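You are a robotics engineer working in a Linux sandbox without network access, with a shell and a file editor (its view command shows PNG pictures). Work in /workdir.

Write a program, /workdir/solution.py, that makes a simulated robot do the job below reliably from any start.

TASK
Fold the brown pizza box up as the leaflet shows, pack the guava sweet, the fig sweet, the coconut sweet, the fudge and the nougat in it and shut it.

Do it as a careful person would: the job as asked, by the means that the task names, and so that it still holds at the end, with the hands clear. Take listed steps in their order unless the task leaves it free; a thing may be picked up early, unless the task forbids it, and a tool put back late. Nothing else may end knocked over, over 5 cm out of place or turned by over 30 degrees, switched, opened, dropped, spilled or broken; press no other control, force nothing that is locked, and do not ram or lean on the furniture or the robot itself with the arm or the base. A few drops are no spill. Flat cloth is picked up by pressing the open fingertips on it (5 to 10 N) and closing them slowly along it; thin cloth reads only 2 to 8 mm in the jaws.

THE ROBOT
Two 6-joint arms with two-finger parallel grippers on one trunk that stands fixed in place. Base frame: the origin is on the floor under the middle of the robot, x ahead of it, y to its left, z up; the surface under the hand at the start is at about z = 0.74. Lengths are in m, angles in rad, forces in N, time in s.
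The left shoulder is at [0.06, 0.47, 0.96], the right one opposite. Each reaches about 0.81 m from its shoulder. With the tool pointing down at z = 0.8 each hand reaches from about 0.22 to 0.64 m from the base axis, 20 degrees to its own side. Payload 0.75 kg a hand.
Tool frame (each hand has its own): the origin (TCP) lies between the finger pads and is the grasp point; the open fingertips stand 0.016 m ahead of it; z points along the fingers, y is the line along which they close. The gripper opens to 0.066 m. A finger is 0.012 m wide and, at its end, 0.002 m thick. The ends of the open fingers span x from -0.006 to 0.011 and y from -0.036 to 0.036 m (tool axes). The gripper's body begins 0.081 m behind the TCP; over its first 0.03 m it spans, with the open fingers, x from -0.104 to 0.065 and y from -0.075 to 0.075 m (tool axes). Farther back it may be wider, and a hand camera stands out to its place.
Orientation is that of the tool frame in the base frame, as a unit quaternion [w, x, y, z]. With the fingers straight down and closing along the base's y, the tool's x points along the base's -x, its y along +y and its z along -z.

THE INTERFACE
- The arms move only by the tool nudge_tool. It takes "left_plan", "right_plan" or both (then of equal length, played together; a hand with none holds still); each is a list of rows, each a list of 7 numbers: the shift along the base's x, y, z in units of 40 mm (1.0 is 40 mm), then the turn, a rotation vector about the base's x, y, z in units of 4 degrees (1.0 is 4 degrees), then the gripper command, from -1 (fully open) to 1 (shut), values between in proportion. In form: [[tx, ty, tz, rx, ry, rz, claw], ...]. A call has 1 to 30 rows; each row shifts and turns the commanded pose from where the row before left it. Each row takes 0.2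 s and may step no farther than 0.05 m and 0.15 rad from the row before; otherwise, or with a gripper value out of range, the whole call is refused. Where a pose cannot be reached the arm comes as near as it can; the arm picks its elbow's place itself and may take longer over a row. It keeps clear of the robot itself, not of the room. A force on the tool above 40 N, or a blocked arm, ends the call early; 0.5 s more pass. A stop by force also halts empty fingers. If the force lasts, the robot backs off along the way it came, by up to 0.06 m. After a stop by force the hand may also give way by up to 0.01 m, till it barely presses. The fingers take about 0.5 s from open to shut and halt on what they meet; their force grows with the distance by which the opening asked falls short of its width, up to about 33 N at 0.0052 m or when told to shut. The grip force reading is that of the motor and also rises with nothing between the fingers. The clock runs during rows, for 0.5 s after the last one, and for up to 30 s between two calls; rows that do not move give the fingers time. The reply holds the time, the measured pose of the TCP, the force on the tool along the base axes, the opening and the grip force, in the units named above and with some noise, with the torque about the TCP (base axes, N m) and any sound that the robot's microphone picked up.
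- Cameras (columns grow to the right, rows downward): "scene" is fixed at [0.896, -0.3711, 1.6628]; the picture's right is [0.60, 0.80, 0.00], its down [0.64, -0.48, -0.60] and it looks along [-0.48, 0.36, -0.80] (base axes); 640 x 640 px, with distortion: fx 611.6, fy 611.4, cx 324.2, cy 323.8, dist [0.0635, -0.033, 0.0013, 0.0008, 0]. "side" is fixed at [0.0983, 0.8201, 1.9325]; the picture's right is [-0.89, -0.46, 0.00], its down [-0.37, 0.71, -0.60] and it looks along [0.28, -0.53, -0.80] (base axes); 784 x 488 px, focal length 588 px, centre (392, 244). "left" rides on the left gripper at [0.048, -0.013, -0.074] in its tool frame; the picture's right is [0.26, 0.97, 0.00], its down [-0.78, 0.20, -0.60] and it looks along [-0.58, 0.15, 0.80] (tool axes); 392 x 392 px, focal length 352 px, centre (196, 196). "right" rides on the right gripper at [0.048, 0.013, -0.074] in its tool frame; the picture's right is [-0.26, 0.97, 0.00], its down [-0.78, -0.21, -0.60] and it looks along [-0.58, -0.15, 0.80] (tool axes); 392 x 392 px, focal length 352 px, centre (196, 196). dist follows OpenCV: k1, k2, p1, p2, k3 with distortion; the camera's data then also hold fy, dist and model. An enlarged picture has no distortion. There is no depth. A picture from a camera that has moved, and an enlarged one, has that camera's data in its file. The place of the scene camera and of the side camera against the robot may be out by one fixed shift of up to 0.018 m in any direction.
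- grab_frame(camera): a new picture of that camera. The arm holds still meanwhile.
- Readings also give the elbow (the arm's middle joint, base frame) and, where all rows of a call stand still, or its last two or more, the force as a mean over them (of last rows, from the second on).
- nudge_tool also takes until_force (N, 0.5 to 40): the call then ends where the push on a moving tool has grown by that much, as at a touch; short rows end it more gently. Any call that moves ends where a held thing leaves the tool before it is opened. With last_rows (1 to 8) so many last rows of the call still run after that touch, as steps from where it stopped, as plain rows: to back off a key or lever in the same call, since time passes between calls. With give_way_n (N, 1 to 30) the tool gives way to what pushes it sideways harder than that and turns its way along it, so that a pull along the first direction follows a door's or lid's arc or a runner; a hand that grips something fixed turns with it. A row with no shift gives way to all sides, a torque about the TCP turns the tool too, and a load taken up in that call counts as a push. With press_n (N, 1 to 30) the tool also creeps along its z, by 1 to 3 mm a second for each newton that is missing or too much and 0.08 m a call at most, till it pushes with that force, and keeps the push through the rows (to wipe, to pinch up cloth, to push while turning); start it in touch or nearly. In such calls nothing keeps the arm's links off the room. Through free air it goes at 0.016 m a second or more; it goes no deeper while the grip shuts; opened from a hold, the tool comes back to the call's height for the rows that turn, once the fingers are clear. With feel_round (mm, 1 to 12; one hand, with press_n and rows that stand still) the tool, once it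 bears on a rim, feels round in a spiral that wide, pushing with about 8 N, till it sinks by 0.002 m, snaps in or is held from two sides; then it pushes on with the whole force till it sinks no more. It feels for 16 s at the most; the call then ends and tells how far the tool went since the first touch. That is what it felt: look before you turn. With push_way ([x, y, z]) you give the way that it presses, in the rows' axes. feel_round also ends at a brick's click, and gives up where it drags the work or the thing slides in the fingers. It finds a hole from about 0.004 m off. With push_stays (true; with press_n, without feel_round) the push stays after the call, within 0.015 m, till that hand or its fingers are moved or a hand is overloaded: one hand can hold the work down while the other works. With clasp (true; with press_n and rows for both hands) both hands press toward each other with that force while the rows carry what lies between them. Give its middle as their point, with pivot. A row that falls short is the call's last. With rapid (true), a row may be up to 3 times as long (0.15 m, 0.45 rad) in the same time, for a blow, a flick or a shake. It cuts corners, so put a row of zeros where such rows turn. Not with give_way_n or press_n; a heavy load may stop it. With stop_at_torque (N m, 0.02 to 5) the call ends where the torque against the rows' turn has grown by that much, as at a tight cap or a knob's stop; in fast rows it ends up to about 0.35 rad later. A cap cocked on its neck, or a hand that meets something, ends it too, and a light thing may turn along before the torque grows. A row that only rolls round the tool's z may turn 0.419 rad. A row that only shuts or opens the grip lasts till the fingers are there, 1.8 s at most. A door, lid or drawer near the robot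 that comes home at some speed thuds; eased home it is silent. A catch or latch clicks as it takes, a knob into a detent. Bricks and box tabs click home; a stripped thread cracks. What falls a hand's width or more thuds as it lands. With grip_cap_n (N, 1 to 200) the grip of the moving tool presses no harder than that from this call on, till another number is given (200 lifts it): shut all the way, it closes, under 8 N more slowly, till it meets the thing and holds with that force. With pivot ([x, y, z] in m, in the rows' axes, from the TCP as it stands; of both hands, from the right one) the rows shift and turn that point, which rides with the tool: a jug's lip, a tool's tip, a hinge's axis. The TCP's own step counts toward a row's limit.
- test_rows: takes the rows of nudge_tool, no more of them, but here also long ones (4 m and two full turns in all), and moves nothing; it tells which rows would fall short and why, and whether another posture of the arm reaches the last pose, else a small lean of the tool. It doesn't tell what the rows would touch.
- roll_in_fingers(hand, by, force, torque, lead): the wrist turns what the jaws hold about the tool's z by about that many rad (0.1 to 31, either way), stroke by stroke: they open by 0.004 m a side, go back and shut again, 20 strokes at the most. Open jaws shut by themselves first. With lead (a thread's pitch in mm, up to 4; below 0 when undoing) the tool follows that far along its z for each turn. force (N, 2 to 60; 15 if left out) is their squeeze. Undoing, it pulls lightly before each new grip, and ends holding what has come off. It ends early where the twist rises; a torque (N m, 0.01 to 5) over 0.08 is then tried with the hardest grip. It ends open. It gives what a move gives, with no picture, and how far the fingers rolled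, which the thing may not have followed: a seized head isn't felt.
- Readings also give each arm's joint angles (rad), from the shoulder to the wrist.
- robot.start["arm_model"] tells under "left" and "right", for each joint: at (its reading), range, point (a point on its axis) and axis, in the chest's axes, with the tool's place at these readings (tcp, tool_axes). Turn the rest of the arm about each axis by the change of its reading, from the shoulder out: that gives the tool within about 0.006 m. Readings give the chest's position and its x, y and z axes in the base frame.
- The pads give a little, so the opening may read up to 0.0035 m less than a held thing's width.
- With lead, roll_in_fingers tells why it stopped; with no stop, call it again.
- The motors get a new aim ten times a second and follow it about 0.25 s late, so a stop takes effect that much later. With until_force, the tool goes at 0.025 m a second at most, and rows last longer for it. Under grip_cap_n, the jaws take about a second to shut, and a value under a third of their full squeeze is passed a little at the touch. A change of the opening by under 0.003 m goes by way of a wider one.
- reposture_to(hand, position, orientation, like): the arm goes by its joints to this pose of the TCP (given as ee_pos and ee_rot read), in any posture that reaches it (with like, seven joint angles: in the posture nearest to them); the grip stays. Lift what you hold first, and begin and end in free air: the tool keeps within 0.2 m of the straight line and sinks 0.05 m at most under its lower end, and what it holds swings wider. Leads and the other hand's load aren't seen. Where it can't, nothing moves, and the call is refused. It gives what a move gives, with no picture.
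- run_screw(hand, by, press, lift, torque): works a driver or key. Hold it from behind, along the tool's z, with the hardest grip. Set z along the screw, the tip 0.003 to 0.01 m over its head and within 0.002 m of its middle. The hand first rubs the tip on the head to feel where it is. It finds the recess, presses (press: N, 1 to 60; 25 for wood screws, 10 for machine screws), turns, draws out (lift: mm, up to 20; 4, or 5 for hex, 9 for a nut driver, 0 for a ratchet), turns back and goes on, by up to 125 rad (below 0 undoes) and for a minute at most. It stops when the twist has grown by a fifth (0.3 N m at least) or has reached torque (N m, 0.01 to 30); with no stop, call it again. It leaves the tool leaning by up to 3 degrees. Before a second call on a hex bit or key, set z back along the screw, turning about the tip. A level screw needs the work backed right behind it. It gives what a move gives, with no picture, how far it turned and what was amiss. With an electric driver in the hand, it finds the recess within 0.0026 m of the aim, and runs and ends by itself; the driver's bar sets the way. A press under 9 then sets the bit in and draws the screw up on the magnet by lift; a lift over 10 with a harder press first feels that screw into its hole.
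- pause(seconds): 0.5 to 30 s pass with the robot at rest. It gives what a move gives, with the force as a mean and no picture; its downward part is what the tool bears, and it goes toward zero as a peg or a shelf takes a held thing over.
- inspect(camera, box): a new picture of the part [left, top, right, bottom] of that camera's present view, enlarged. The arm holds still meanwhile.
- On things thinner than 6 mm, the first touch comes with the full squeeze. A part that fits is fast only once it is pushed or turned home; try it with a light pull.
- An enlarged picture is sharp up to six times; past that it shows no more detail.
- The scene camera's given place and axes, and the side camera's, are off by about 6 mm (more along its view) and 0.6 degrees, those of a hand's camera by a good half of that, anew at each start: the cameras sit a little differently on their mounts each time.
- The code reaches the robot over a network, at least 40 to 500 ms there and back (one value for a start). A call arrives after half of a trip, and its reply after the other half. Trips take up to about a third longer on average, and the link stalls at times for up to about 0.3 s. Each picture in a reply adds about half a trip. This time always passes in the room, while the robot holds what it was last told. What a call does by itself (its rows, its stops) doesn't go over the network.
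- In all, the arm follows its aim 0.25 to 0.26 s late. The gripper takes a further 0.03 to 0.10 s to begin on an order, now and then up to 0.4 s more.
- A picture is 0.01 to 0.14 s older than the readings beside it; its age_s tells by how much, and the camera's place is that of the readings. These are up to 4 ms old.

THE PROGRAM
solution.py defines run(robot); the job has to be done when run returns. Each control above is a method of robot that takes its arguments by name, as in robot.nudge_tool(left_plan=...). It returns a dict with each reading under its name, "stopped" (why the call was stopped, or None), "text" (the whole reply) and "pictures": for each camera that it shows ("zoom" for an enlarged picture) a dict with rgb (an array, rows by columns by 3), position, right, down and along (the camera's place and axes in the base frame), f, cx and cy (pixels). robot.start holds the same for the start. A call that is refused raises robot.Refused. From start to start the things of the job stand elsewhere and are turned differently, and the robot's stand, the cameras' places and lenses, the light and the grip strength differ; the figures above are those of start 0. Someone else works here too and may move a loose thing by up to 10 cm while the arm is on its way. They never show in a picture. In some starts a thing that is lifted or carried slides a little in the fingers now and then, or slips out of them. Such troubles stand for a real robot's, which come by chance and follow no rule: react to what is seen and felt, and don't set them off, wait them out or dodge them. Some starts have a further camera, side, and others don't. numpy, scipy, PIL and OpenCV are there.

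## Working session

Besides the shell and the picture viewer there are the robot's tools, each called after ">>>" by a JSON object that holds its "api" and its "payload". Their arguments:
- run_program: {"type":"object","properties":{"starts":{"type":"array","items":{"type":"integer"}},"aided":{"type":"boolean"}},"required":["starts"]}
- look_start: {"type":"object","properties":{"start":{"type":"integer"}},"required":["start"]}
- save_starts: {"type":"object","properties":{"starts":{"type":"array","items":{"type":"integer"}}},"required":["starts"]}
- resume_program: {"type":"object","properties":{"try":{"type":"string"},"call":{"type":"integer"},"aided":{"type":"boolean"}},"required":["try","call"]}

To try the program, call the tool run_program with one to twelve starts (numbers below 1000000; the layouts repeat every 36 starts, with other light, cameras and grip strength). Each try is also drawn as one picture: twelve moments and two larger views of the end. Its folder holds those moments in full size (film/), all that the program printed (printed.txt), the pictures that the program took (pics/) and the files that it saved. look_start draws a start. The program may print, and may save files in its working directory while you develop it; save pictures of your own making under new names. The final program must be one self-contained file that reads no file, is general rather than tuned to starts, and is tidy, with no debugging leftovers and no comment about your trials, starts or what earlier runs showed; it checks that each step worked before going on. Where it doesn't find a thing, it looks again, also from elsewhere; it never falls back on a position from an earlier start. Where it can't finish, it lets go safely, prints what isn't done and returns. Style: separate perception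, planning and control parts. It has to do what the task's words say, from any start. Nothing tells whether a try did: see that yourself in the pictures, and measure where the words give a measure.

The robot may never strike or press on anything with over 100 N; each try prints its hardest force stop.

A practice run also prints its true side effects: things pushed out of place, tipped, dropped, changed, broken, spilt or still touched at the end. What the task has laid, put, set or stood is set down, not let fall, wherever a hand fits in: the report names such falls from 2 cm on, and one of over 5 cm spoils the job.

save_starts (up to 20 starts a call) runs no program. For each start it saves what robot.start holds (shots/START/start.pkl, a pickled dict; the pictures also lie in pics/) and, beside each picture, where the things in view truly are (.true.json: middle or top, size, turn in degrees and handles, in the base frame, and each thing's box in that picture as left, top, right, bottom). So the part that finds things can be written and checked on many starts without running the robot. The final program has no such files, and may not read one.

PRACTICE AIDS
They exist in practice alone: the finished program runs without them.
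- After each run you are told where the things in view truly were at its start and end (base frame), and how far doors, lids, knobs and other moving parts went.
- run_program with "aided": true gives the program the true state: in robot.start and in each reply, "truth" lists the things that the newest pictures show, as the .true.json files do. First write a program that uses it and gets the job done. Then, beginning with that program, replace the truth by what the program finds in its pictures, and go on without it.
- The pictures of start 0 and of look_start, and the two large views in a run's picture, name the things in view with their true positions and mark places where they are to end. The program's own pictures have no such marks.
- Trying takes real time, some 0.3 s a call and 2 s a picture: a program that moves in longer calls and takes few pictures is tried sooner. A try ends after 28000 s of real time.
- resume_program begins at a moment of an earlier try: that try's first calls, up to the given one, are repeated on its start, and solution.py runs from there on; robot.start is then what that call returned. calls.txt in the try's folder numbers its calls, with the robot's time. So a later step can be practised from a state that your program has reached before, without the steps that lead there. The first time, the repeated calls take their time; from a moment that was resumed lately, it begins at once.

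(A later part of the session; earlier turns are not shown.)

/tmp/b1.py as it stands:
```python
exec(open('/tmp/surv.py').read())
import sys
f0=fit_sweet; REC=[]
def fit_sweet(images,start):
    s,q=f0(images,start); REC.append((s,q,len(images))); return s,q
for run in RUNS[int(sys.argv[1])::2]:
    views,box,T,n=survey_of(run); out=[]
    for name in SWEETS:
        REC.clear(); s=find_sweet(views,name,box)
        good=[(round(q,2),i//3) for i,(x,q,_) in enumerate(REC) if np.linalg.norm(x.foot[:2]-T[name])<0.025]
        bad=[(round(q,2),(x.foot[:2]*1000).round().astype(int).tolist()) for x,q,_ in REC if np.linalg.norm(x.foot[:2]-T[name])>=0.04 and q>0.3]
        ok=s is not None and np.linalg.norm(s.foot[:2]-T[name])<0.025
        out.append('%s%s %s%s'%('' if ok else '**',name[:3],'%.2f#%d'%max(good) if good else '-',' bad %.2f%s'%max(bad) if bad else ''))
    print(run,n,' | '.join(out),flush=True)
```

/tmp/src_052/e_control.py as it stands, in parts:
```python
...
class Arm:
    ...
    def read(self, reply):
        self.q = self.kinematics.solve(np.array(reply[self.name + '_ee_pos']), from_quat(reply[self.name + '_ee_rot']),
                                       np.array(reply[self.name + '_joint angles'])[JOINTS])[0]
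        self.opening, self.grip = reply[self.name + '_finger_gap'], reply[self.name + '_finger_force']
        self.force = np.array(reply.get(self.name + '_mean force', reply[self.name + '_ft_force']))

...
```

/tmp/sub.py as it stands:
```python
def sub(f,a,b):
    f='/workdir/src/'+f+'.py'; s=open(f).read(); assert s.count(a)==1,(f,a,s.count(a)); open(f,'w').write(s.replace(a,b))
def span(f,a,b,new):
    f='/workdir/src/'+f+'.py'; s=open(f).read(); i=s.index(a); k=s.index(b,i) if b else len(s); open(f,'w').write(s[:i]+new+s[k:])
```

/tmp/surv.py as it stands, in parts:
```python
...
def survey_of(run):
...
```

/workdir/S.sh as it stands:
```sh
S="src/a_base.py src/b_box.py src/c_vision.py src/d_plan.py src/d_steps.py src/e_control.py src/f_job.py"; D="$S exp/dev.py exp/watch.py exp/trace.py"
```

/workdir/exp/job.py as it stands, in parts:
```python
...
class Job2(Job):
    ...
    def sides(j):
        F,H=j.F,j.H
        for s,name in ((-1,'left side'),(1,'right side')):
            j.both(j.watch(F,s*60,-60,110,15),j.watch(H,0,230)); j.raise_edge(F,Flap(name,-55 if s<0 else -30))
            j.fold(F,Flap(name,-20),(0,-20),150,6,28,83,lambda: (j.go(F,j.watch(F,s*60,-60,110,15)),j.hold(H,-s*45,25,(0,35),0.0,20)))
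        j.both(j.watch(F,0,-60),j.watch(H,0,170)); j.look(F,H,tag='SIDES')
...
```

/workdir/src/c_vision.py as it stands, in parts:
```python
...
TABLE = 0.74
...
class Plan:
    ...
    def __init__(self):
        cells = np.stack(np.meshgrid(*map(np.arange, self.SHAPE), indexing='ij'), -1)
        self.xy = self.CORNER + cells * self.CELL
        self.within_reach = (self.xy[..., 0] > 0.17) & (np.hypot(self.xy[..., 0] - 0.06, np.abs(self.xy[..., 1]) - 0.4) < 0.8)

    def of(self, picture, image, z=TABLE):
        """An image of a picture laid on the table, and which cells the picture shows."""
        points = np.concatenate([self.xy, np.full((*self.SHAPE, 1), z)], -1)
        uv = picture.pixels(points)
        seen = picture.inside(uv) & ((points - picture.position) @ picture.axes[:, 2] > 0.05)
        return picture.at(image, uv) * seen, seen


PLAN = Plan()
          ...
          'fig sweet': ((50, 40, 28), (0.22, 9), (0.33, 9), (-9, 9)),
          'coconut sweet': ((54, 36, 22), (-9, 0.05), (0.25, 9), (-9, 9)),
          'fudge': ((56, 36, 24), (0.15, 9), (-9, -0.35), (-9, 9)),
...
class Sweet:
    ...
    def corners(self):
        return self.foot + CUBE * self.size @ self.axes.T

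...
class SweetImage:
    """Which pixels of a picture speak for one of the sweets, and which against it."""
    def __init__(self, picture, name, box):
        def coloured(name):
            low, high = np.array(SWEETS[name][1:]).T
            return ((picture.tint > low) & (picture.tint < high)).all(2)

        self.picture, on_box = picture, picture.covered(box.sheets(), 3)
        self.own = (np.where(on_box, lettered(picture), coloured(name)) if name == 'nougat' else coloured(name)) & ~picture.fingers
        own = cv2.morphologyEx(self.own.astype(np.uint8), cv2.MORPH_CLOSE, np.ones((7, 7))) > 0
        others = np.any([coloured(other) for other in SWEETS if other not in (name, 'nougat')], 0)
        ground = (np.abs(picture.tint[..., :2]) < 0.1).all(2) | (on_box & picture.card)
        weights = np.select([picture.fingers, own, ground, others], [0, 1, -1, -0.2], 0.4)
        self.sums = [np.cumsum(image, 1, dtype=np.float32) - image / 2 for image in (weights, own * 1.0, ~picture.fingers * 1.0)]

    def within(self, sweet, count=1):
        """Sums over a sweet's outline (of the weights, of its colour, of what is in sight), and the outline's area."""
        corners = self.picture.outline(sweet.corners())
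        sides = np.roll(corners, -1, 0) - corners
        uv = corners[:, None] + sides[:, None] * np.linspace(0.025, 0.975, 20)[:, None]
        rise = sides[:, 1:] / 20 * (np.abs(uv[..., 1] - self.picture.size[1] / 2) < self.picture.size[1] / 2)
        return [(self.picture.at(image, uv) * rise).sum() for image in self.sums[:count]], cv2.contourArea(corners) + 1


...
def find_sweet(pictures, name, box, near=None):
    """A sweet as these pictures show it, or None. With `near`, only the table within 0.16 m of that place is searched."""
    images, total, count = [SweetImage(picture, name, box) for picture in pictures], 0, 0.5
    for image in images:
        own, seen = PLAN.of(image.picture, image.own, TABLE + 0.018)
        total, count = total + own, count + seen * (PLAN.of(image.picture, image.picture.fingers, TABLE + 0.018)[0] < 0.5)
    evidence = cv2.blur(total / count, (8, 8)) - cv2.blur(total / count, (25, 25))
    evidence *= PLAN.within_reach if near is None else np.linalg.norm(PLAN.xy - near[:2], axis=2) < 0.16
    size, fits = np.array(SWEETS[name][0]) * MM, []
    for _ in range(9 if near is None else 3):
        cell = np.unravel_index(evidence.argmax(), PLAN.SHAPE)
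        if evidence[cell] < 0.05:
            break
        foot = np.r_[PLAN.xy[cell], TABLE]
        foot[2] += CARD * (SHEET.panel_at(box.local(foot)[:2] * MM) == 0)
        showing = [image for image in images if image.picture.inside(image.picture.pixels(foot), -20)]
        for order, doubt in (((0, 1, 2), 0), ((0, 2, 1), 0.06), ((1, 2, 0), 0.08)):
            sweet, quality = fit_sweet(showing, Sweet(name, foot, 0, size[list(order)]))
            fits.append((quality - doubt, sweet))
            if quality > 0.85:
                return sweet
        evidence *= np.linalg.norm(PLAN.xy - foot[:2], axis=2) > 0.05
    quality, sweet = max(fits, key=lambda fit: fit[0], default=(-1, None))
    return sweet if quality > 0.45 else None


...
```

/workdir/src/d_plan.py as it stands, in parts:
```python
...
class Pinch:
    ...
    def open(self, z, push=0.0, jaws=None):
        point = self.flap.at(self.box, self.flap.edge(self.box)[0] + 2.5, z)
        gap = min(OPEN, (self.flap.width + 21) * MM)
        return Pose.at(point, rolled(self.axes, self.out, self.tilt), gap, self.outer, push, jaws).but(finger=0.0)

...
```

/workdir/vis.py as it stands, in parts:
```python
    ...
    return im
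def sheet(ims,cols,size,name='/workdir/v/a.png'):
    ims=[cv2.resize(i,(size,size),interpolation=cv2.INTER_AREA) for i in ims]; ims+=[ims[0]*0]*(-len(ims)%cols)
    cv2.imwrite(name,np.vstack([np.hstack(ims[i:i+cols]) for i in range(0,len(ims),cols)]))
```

```bash
cd /workdir; cat src/e_control.py; cat /tmp/replay.py; nproc
```

```text
# ---------------------------------------------------------------- control


class Setback(Exception):
    """A move did not go as planned; the step may be tried again."""


class Slip(Setback):
    """The jaws have lost what they pressed on."""


class Overload(Setback):
    """A hand was stopped by force."""


class Short(Setback):
    """A hand cannot get to where it was sent."""


class Unfinished(Exception):
    """The job cannot be taken any further."""


class Arm:
    """Turns poses into rows, allowing for the joints' errors, friction, sag and softness."""

    FRICTION = np.array([2.5, 16.5, 8.0, 2.5, 4.0, 3.5]) / 1000
    SAG = np.array([0, 2.8, 1.4, 0, 0, 0]) / 1000
    STIFFNESS = np.array([140.0, 210, 230, 60, 110, 30])

    def __init__(self, name, start):
        self.name = name
        self.kinematics = Kinematics(start['arm_model'][name], np.array(start['chest position'], float))
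        self.calibration = Calibration(self.kinematics)
        self.friction = self.FRICTION.copy()
        self.read(start)
        self.restart(self.q - self.SAG * self.kinematics.weight_torques(self.q), OPEN)

    def read(self, reply):
        self.q = self.kinematics.solve(np.array(reply[self.name + '_ee_pos']), from_quat(reply[self.name + '_ee_rot']),
                                       np.array(reply[self.name + '_joint angles'])[JOINTS])[0]
        self.opening, self.grip = reply[self.name + '_finger_gap'], reply[self.name + '_finger_force']
        self.force = np.array(reply.get(self.name + '_mean force', reply[self.name + '_ft_force']))

    def restart(self, commanded, gap):
        """Takes the place where the arm stands as its goal, with these joint angles commanded."""
        self.command, self.aim, self.goal = self.kinematics.pose(commanded), self.q.copy(), self.pose().but(gap=gap)
        self.heading, self.came, self.bias = np.zeros(6), np.zeros(6), np.zeros(6)

    def pose(self):
        p, R = self.kinematics.pose(self.q + self.calibration.joint_errors(self.q))
        return Pose(p + R @ TIP, R, self.opening)

    def joints_along(self, path):
        """The readings at which the hand truly is at each pose, or None if one is out of reach."""
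        q, joints = self.aim + self.calibration.joint_errors(self.aim), []
        for pose in path:
            q, miss = self.kinematics.solve(*pose.tool(), q)
            if miss > 0.001:
                return None
            joints.append(q - self.calibration.joint_errors(q))
        return joints

    def travel(self, start, end, step=0.04):
        """A straight path between two poses on which the hand turns the way its joints allow."""
        first, last = (self.kinematics.reach(*pose.tool())[0] for pose in (start, end))
        count = 1 + int(max(np.linalg.norm(end.tip - start.tip) / step, np.linalg.norm((last - first)[3:]) / 0.14,
                            np.linalg.norm(turn_of(end.axes @ start.axes.T)) / 0.12))
        path = []
        for u in np.arange(1, count) / count:
            pose = Pose(start.tip + (end.tip - start.tip) * u, self.kinematics.pose(first + (last - first) * u)[1],
                        start.gap + (end.gap - start.gap) * u)
            path.append(self.nearest(pose, 0.59))
        return path + [end]

    def nearest(self, pose, reach=0.56):
        """The pose, drawn towards the shoulder until the arm reaches it with something to spare."""
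        wrist = pose.tip - pose.axes[:, 2] * WRIST - SHOULDERS[self.name]
        return pose.but(tip=pose.tip - unit(wrist * [1, 1, 0]) * max(np.linalg.norm(wrist) - reach, 0))

    def drawn_in(self, pose):
        """A far pose brought nearer along a line from the shoulder, with the fingers pointing less far out."""
        out, by = unit((pose.tip - SHOULDERS[self.name]) * [1, 1, 0]), max(pose.tip[0] - 0.52, 0)
        tilt = np.clip(np.arcsin(pose.axes[:, 2] @ out), 0, 3 * by)
        return pose.but(tip=pose.tip - out * by, axes=turn(cross(UP, out) * tilt) @ pose.axes)

    def way_to(self, pose, height):
        """A path that goes up to a height above the table, across, and down to a pose, and keeps away from the far side."""
        ends = [each.raised(max(0, TABLE + height - each.tip[2])) for each in (self.goal, pose)]
        first, last = map(self.drawn_in, ends) if np.linalg.norm(ends[1].tip - ends[0].tip) > 0.15 else ends
        up = [self.goal.raised(0)] * bool(self.goal.push.any()) + [ends[0]] + [first] * bool(first.tip[0] < ends[0].tip[0])
        down = [ends[1]] * bool(last.tip[0] < ends[1].tip[0]) + [pose]
        return through(self.goal, up, 0.04) + self.travel(first, last) + through(last, down, 0.04)

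    def rows(self, path, joints):
        rows = []
        for pose, q in zip(path, joints):
            self.heading = np.clip(self.heading + (q - self.aim) / 0.0015, -1, 1)
            self.aim, self.goal = q, pose
            rows += self.rows_to_aim()
        return rows

    def rows_to_aim(self):
        p, R, points, axes = self.kinematics.chain(self.aim)
        torques = np.cross(axes, p + R @ (TIP + [0, self.goal.finger, 0]) - points) @ self.goal.push
        p, R = self.kinematics.pose(self.aim - self.SAG * self.kinematics.weight_torques(self.aim)
                                    + self.friction * self.heading + self.bias + torques / self.STIFFNESS)
        shift, w = p - self.command[0], turn_of(R @ self.command[1].T)
        self.command = p, R
        count = 1 + int(max(np.linalg.norm(shift) / 0.049, np.linalg.norm(w) / 0.148))
        claw = np.clip(1 - 2 * self.goal.gap / OPEN, -1, 1)
        return [[float(v) for v in np.r_[shift / count / 0.04, w / count / (4 * DEG), claw]]] * count

    def rest(self):
        """Rows that take the allowance for friction away again, so that the joints do not creep on."""
        self.came, self.heading = self.heading, np.zeros(6)
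        return self.rows_to_aim()

    def learn(self):
        """Learns from where the arm has come to rest in free air; tells whether it is close to its goal."""
        error = self.aim - self.q
        off = np.abs(error) > np.array([0.7, 0.8, 1.2, 4, 3, 4]) / 1000
        lesson = error * off * (np.abs(self.came) > 0.9)
        self.bias += 0.6 * lesson
        self.friction = np.clip(self.friction + 0.3 * lesson * self.came, 0.5 * self.FRICTION, 1.4 * self.FRICTION)
        close = np.linalg.norm(self.goal.tip - self.pose().tip) < 0.0015 and np.abs(error).max() < 0.012
        self.heading = np.sign(error) * off * (not close)
        return close


class Hands:
    """Moves the two arms and takes their pictures."""

    def __init__(self, robot):
        self.robot, self.heard = robot, ''
        self.arms = {name: Arm(name, robot.start) for name in ('left', 'right')}

    def take(self, reply):
        for arm in self.arms.values():
            arm.read(reply)
        self.heard += reply['text']
        if 'held thing' in (reply['stopped'] or ''):
            for arm in self.arms.values():
                arm.command = arm.kinematics.pose(arm.q)
            raise Slip(reply['stopped'])
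        if reply['stopped'] or 'out of reach' in reply['text']:
            for arm in self.arms.values():
                arm.restart(arm.q, arm.goal.gap)
            raise Overload(reply['stopped']) if reply['stopped'] else Short('a hand fell short')

    def regain(self, rise, keep=None):
        """Lifts both hands off what they touch and makes their commanded poses known again; one may keep its grip."""
        for arm in self.arms.values():
            arm.restart(arm.kinematics.solve(*arm.command, arm.q)[0], arm.goal.gap)
        for _ in range(3):
            try:
                gaps = {arm: 0.0 if arm is keep else min(arm.opening + 0.004, OPEN) for arm in self.arms.values()}
                self.play({arm: through(arm.goal.but(gap=gap), [arm.nearest(arm.goal.raised(rise), REACH).but(gap=gap)], 0.012)
                           for arm, gap in gaps.items()})
                for arm in self.arms.values():
                    p, R = arm.command
                    self.take(self.robot.reposture_to(hand=arm.name, position=p.tolist(), orientation=to_quat(R),
                                                      like=np.insert(arm.q, 2, 0).tolist()))
                return
            except (Setback, self.robot.Refused):
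                rise /= 2
        raise Setback('the hands are stuck')

    def send(self, plans, **options):
        count = max(len(rows) for rows in plans.values())
        plans = {arm.name + '_plan': rows + [[0.0] * 6 + rows[-1][6:]] * (count - len(rows)) for arm, rows in plans.items()}
        for first in range(0, count, 30):
            self.take(self.robot.nudge_tool(**{key: rows[first:first + 30] for key, rows in plans.items()}, **options))

    def play(self, paths, wait=2, **options):
        """Runs a path of poses for each of these arms at the same time."""
        joints, plans = {arm: arm.joints_along(path) for arm, path in paths.items()}, {}
        if None in joints.values():
            raise Short('out of reach')
        for arm, path in paths.items():
            rows = arm.rows(path, joints[arm]) or arm.rows_to_aim()
            plans[arm] = rows + ([[0.0] * 6 + rows[-1][6:]] * wait + arm.rest() if wait else [])
        self.send(plans, **options)

    def persist(self, arm, path, **options):
        """Runs a path, and goes on from where it stopped if card shifts between the jaws."""
        paths = {arm: path}
        for _ in range(4):
            try:
                return self.play(paths, wait=0, **options)
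            except Slip as slip:
                arm.aim, done = arm.q.copy(), int(re.search(r'row (\d+)', str(slip)).group(1))
                path = path[min(done, len(path) - 1):]
                paths = {**{other: [] for other in self.arms.values()}, arm: path}

    def move(self, arm, *poses, step=0.025, **options):
        self.play({arm: through(arm.goal, poses, step)}, **options)

    def go(self, poses, height=0.085, **options):
        """Takes each of these arms to its pose, over whatever is lower than the height."""
        self.play({arm: arm.way_to(pose, height) for arm, pose in poses.items()}, **options)

    def settle(self, arm):
        for _ in range(2):
            if arm.learn():
                return
            self.play({arm: []})

    def view(self, arm):
        reply = self.robot.grab_frame(camera=arm.name)
        return HandView(reply['pictures'][arm.name], arm.calibration, arm.q, arm.opening)
"""rebuilds hand views of an unaided run from its saved pictures"""
exec(open('/workdir/vis.py').read())
import json
from PIL import Image
class Replay:
    def __init__(s,run):
        s.run=run; k=int(run.split('start')[1]); f=f'/workdir/shots/{k}/start.pkl'
        s.start=pickle.load(open(f if os.path.exists(f) else f'/workdir/shots/{k%36}/start.pkl','rb'))
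        s.arms={h:Arm(h,s.start) for h in('left','right')}; s.mount={}
        for h,a in s.arms.items():
            p,R=a.kinematics.pose(a.q); c=Picture(s.start['pictures'][h]); s.mount[h]=((c.position-p)@R,R.T@c.axes)
        s.names=sorted(os.path.basename(f)[:-4] for f in glob.glob(f'/workdir/runs/{run}/pics/*.png') if not os.path.basename(f).startswith('000'))
    def data(s,name):
        d=json.load(open(f'/workdir/runs/{s.run}/pics/{name}.json')); d['rgb']=np.array(Image.open(f'/workdir/runs/{s.run}/pics/{name}.png').convert('RGB')); return d
    def view(s,name,opening=0.066):
        d=s.data(name); h=name.split('_')[1]; a=s.arms[h]
        axes=Rotation.from_matrix(np.stack([d['right'],d['down'],d['along']],1)).as_matrix(); R=axes@s.mount[h][1].T; p=np.array(d['position'])-R@s.mount[h][0]
        v=HandView(d,a.calibration,a.kinematics.reach(p,R)[0],opening); v.name=name; v.hand=h; return v
    def survey(s):
        s.fixed=[Picture(s.data('000_'+n)) for n in('scene','side') if os.path.exists(f'/workdir/runs/{s.run}/pics/000_{n}.png')]
        views=[s.view(n) for n in s.names[:2]]
        box=calibrate(views,find_box(views+s.fixed,Box(0.4,0,TABLE,0),np.arange(0,360,4)*DEG),(50,35,24))
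        views+=[s.view(n) for n in s.names[2:18]]
        s.box=calibrate(views,box,(60,45,30,20,13,8,5,3,3)); s.views=views; s.scanned=[s.view(n) for n in s.names[18:26]]
        return s
2
```

```bash
cd /workdir; cat > /tmp/ed1.py <<'EOF'
exec(open('/tmp/sub.py').read())
sub('c_vision',"""        sides = np.roll(corners, -1, 0) - corners
        uv = corners[:, None] + sides[:, None] * np.linspace(0.025, 0.975, 20)[:, None]
        rise = sides[:, 1:] / 20 * (np.abs(uv[..., 1] - self.picture.size[1] / 2) < self.picture.size[1] / 2)
""","""        ends = np.linspace(corners, np.roll(corners, -1, 0), 21, axis=1)
        uv, rise = (ends[:, 1:] + ends[:, :-1]) / 2, np.diff(np.clip(ends[..., 1], -0.5, self.picture.size[1] - 0.5))
""")
EOF
python3 /tmp/ed1.py; (python3 /tmp/b1.py 0 > /tmp/o0.txt 2>&1 & python3 /tmp/b1.py 1 > /tmp/o1.txt 2>&1; wait); cat /tmp/o0.txt /tmp/o1.txt
```

```text
032_start0 26 gua 0.73#0 | fig 0.84#1 | coc 0.86#0 | fud 0.76#1 | nou 0.85#1
032_start30 26 gua 0.76#0 | fig 0.84#0 | coc 0.77#0 | fud 0.87#0 | nou 0.83#1 bad 0.50[150, -253]
033_start36 26 gua 0.76#0 | fig 0.86#0 | coc 0.90#0 | fud 0.76#1 | nou 0.83#2
033_start48 26 gua 0.75#1 | fig 0.84#0 | coc 0.84#0 | fud 0.76#0 | nou 0.84#0
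033_start65 26 gua 0.69#0 | fig 0.85#0 | coc 0.79#1 | fud 0.80#0 | nou 0.84#0
039_start101 26 gua 0.72#1 | fig 0.88#0 | coc 0.81#0 | fud 0.80#0 | nou 0.89#0
039_start84 26 gua 0.78#1 | fig 0.85#0 | coc 0.85#0 | fud 0.77#0 | nou 0.84#0
040_start39 26 gua 0.74#1 | fig 0.79#1 | coc 0.82#0 | fud 0.83#1 | nou 0.80#5
040_start53 26 gua 0.76#1 | fig 0.81#0 | coc 0.86#0 | fud 0.73#0 | nou 0.83#2
045_start43 26 gua 0.78#1 | fig 0.84#1 | coc 0.86#0 | fud 0.83#0 | nou 0.84#8
045_start52 26 gua 0.78#1 | fig 0.88#0 | coc 0.85#0 | fud 0.76#1 | nou 0.86#6
054_start119 26 gua 0.74#0 | fig 0.84#0 | coc 0.83#6 | fud 0.81#0 | nou 0.89#2
054_start140 26 gua 0.78#0 | fig 0.84#0 | coc 0.87#0 | fud 0.72#0 | nou 0.80#0
032_start22 26 gua 0.80#1 | fig 0.88#0 | coc 0.88#0 | fud 0.80#0 | nou 0.76#5
032_start9 26 gua 0.77#1 | fig 0.84#0 | coc 0.87#0 | fud 0.83#1 | nou 0.81#0
033_start45 26 gua 0.80#0 | fig 0.87#0 | coc 0.88#0 | fud 0.80#0 | nou 0.77#1
033_start58 26 gua 0.77#1 | fig 0.85#0 | coc 0.84#1 | fud 0.83#0 | nou 0.77#1
033_start66 26 gua 0.74#0 | fig 0.82#1 | coc 0.74#0 | fud 0.86#0 | nou 0.84#1 bad 0.50[149, -278]
039_start81 26 gua 0.75#0 | fig 0.84#0 | coc 0.83#0 | fud 0.84#1 | nou 0.76#0
039_start94 26 gua 0.78#1 | fig 0.85#0 | coc 0.86#0 | fud 0.83#0 | nou 0.77#0
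040_start49 26 gua 0.76#1 | fig 0.85#0 | coc 0.86#0 | fud 0.77#0 | nou 0.81#1
040_start57 26 gua 0.75#0 | fig 0.83#0 | coc 0.84#0 | fud 0.68#0 | nou 0.78#3
045_start50 26 gua 0.78#0 | fig 0.86#0 | coc 0.88#0 | fud 0.81#1 | nou 0.77#2
045_start62 26 gua 0.77#1 | fig 0.84#0 | coc 0.89#0 | fud 0.81#0 | nou 0.85#0
054_start133 26 gua 0.84#0 | fig 0.86#0 | coc 0.90#0 | fud 0.82#0 | nou 0.71#3
054_start142 26 gua 0.76#0 | fig 0.88#0 | coc 0.88#0 | fud 0.78#0 | nou 0.76#1 bad 0.45[183, -62]
```

```bash
cd /workdir; cat > /tmp/ed2.py <<'EOF'
exec(open('/tmp/sub.py').read())
sub('c_vision',"""        ground = (np.abs(picture.tint[..., :2]) < 0.1).all(2) | (on_box & picture.card)
        weights = np.select([picture.fingers, own, ground, others], [0, 1, -1, -0.2], 0.4)
""","""        self.ground = (np.abs(picture.tint[..., :2]) < 0.1).all(2) | (on_box & picture.card)
        weights = np.select([picture.fingers, own, self.ground, others], [0, 1, -1, -0.2], 0.4)
""")
span('c_vision',"    images, total, count = [SweetImage","    size, fits =","""    images = [SweetImage(picture, name, box) for picture in pictures]
    own, ground, shown = np.sum([[PLAN.of(image.picture, mask & ~image.picture.fingers, TABLE + 0.018)[0]
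                                  for mask in (image.own, image.ground, True)] for image in images], 0)
    own, ground = own / (shown + 0.5), ground / (shown + 0.5)
    evidence = (cv2.blur(own, (8, 8)) - cv2.blur(own, (25, 25))) * np.minimum(3 * cv2.blur(ground, (25, 25)), 1)
    evidence *= PLAN.within_reach & (near is None or np.linalg.norm(PLAN.xy - near[:2], axis=2) < 0.16)
""")
sub('c_vision',"(self.xy[..., 0] > 0.17)","(self.xy[..., 0] > 0.19)")
EOF
cat /tmp/sub.py; python3 /tmp/ed2.py; grep -n "def find_sweet" -A28 src/c_vision.py; (python3 /tmp/b1.py 0 > /tmp/o0.txt 2>&1 & python3 /tmp/b1.py 1 > /tmp/o1.txt 2>&1; wait); cat /tmp/o0.txt /tmp/o1.txt
```

```text
def sub(f,a,b):
    f='/workdir/src/'+f+'.py'; s=open(f).read(); assert s.count(a)==1,(f,a,s.count(a)); open(f,'w').write(s.replace(a,b))
def span(f,a,b,new):
    f='/workdir/src/'+f+'.py'; s=open(f).read(); i=s.index(a); k=s.index(b,i) if b else len(s); open(f,'w').write(s[:i]+new+s[k:])
425:def find_sweet(pictures, name, box, near=None):
426-    """A sweet as these pictures show it, or None. With `near`, only the table within 0.16 m of that place is searched."""
427-    images = [SweetImage(picture, name, box) for picture in pictures]
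428-    own, ground, shown = np.sum([[PLAN.of(image.picture, mask & ~image.picture.fingers, TABLE + 0.018)[0]
429-                                  for mask in (image.own, image.ground, True)] for image in images], 0)
430-    own, ground = own / (shown + 0.5), ground / (shown + 0.5)
431-    evidence = (cv2.blur(own, (8, 8)) - cv2.blur(own, (25, 25))) * np.minimum(3 * cv2.blur(ground, (25, 25)), 1)
432-    evidence *= PLAN.within_reach & (near is None or np.linalg.norm(PLAN.xy - near[:2], axis=2) < 0.16)
433-    size, fits = np.array(SWEETS[name][0]) * MM, []
434-    for _ in range(9 if near is None else 3):
435-        cell = np.unravel_index(evidence.argmax(), PLAN.SHAPE)
436-        if evidence[cell] < 0.05:
437-            break
438-        foot = np.r_[PLAN.xy[cell], TABLE]
439-        foot[2] += CARD * (SHEET.panel_at(box.local(foot)[:2] * MM) == 0)
440-        showing = [image for image in images if image.picture.inside(image.picture.pixels(foot), -20)]
441-        for order, doubt in (((0, 1, 2), 0), ((0, 2, 1), 0.06), ((1, 2, 0), 0.08)):
442-            sweet, quality = fit_sweet(showing, Sweet(name, foot, 0, size[list(order)]))
443-            fits.append((quality - doubt, sweet))
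444-            if quality > 0.85:
445-                return sweet
446-        evidence *= np.linalg.norm(PLAN.xy - foot[:2], axis=2) > 0.05
447-    quality, sweet = max(fits, key=lambda fit: fit[0], default=(-1, None))
448-    return sweet if quality > 0.45 else None
449-
450-
451-class Ground:
452-    """Where the table is free, and how far each place is from the things that stand on it beyond the box."""
453-
032_start0 26 gua 0.73#0 | fig 0.84#1 | coc 0.86#0 | fud 0.76#1 | nou 0.85#0
032_start30 26 gua 0.76#0 | fig 0.84#0 | coc 0.77#0 | fud 0.87#0 | nou 0.83#0
033_start36 26 gua 0.76#0 | fig 0.86#0 | coc 0.90#0 | fud 0.76#1 | nou 0.83#0
033_start48 26 gua 0.75#1 | fig 0.84#0 | coc 0.84#0 | fud 0.76#1 | nou 0.84#0
033_start65 26 gua 0.69#0 | fig 0.85#0 | coc 0.79#1 | fud 0.80#0 | nou 0.84#0
039_start101 26 gua 0.72#1 | fig 0.88#0 | coc 0.81#0 | fud 0.80#0 | nou 0.89#0
039_start84 26 gua 0.78#1 | fig 0.85#0 | coc 0.85#0 | fud 0.77#1 | nou 0.84#7
040_start39 26 gua 0.74#1 | fig 0.79#1 | coc 0.82#0 | fud 0.83#1 | nou 0.80#3
040_start53 26 gua 0.76#1 | fig 0.81#0 | coc 0.86#0 | fud 0.73#0 | nou 0.83#0
045_start43 26 gua 0.78#1 | fig 0.84#1 | coc 0.86#0 | fud 0.83#0 | nou 0.84#3
045_start52 26 gua 0.78#1 | fig 0.88#0 | coc 0.85#0 | fud 0.76#1 | nou 0.86#2
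054_start119 26 gua 0.74#0 | fig 0.84#0 | coc 0.83#5 | fud 0.81#0 | nou 0.89#0
054_start140 26 gua 0.78#0 | fig 0.84#0 | coc 0.87#0 | fud 0.72#0 | nou 0.80#5
032_start22 26 gua 0.80#1 | fig 0.88#0 | coc 0.88#0 | fud 0.79#0 | nou 0.77#2
032_start9 26 gua 0.77#1 | fig 0.84#0 | coc 0.87#0 | fud 0.83#1 | nou 0.81#0
033_start45 26 gua 0.80#0 | fig 0.87#0 | coc 0.88#0 | fud 0.80#0 | nou 0.77#0
033_start58 26 gua 0.77#1 | fig 0.85#0 | coc 0.84#1 | fud 0.83#0 | nou 0.77#0
033_start66 26 gua 0.74#0 | fig 0.82#1 | coc 0.74#0 | fud 0.86#0 | nou 0.84#0 bad 0.40[146, -325]
039_start81 26 gua 0.75#0 | fig 0.84#0 | coc 0.83#0 | fud 0.84#1 | nou 0.76#5
039_start94 26 gua 0.78#1 | fig 0.85#0 | coc 0.86#0 | fud 0.83#0 | nou 0.77#0
040_start49 26 gua 0.76#1 | fig 0.85#0 | coc 0.86#0 | fud 0.77#0 | nou 0.81#4
040_start57 26 gua 0.75#0 | fig 0.83#0 | coc 0.84#0 | fud 0.68#0 | nou 0.78#8
045_start50 26 gua 0.78#0 | fig 0.86#0 | coc 0.88#0 | fud 0.81#1 | nou 0.77#0
045_start62 26 gua 0.77#1 | fig 0.84#0 | coc 0.89#0 | fud 0.81#0 | nou 0.85#0 bad 0.38[748, 666]
054_start133 26 gua 0.84#0 | fig 0.86#0 | coc 0.90#0 | fud 0.82#0 | nou 0.71#1
054_start142 26 gua 0.76#0 | fig 0.88#0 | coc 0.88#0 | fud 0.78#0 | nou 0.76#5 bad 0.43[184, -59]
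```

```bash
cd /workdir; cat > /tmp/b2.py <<'EOF'
exec(open('/tmp/surv.py').read())
ims=[]
for run,name in (('040_start57','nougat'),('039_start84','nougat'),('054_start119','coconut sweet'),('054_start140','nougat'),('039_start81','nougat'),('054_start142','nougat')):
    views,box,T,n=survey_of(run)
    images=[SweetImage(p,name,box) for p in views]
    own, ground, shown = np.sum([[PLAN.of(image.picture, mask & ~image.picture.fingers, TABLE + 0.018)[0] for mask in (image.own, image.ground, True)] for image in images], 0)
    own, ground = own / (shown + 0.5), ground / (shown + 0.5)
    ev = (cv2.blur(own, (8, 8)) - cv2.blur(own, (25, 25))) * np.minimum(3 * cv2.blur(ground, (25, 25)), 1)*PLAN.within_reach
    im=(np.dstack([own*0,ground*0.5,own])*255).astype(np.uint8); im=cv2.resize(im,None,fx=2,fy=2)
    c=(T[name]-PLAN.CORNER)/PLAN.CELL; cv2.circle(im,(int(c[1]*2),int(c[0]*2)),22,(255,255,255),1)
    for k in range(9):
        cell=np.unravel_index(ev.argmax(),PLAN.SHAPE); cv2.putText(im,'%d:%.2f'%(k,ev[cell]),(int(cell[1]*2),int(cell[0]*2)),0,0.45,(255,255,0),1); ev*=np.linalg.norm(PLAN.xy-PLAN.xy[cell],axis=2)>0.05
    ims.append(im)
cv2.imwrite('/workdir/v/a.png',np.vstack([np.hstack(ims[i:i+2]) for i in (0,2,4)]))
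EOF
python3 /tmp/b2.py
```

```text
(no output)
```

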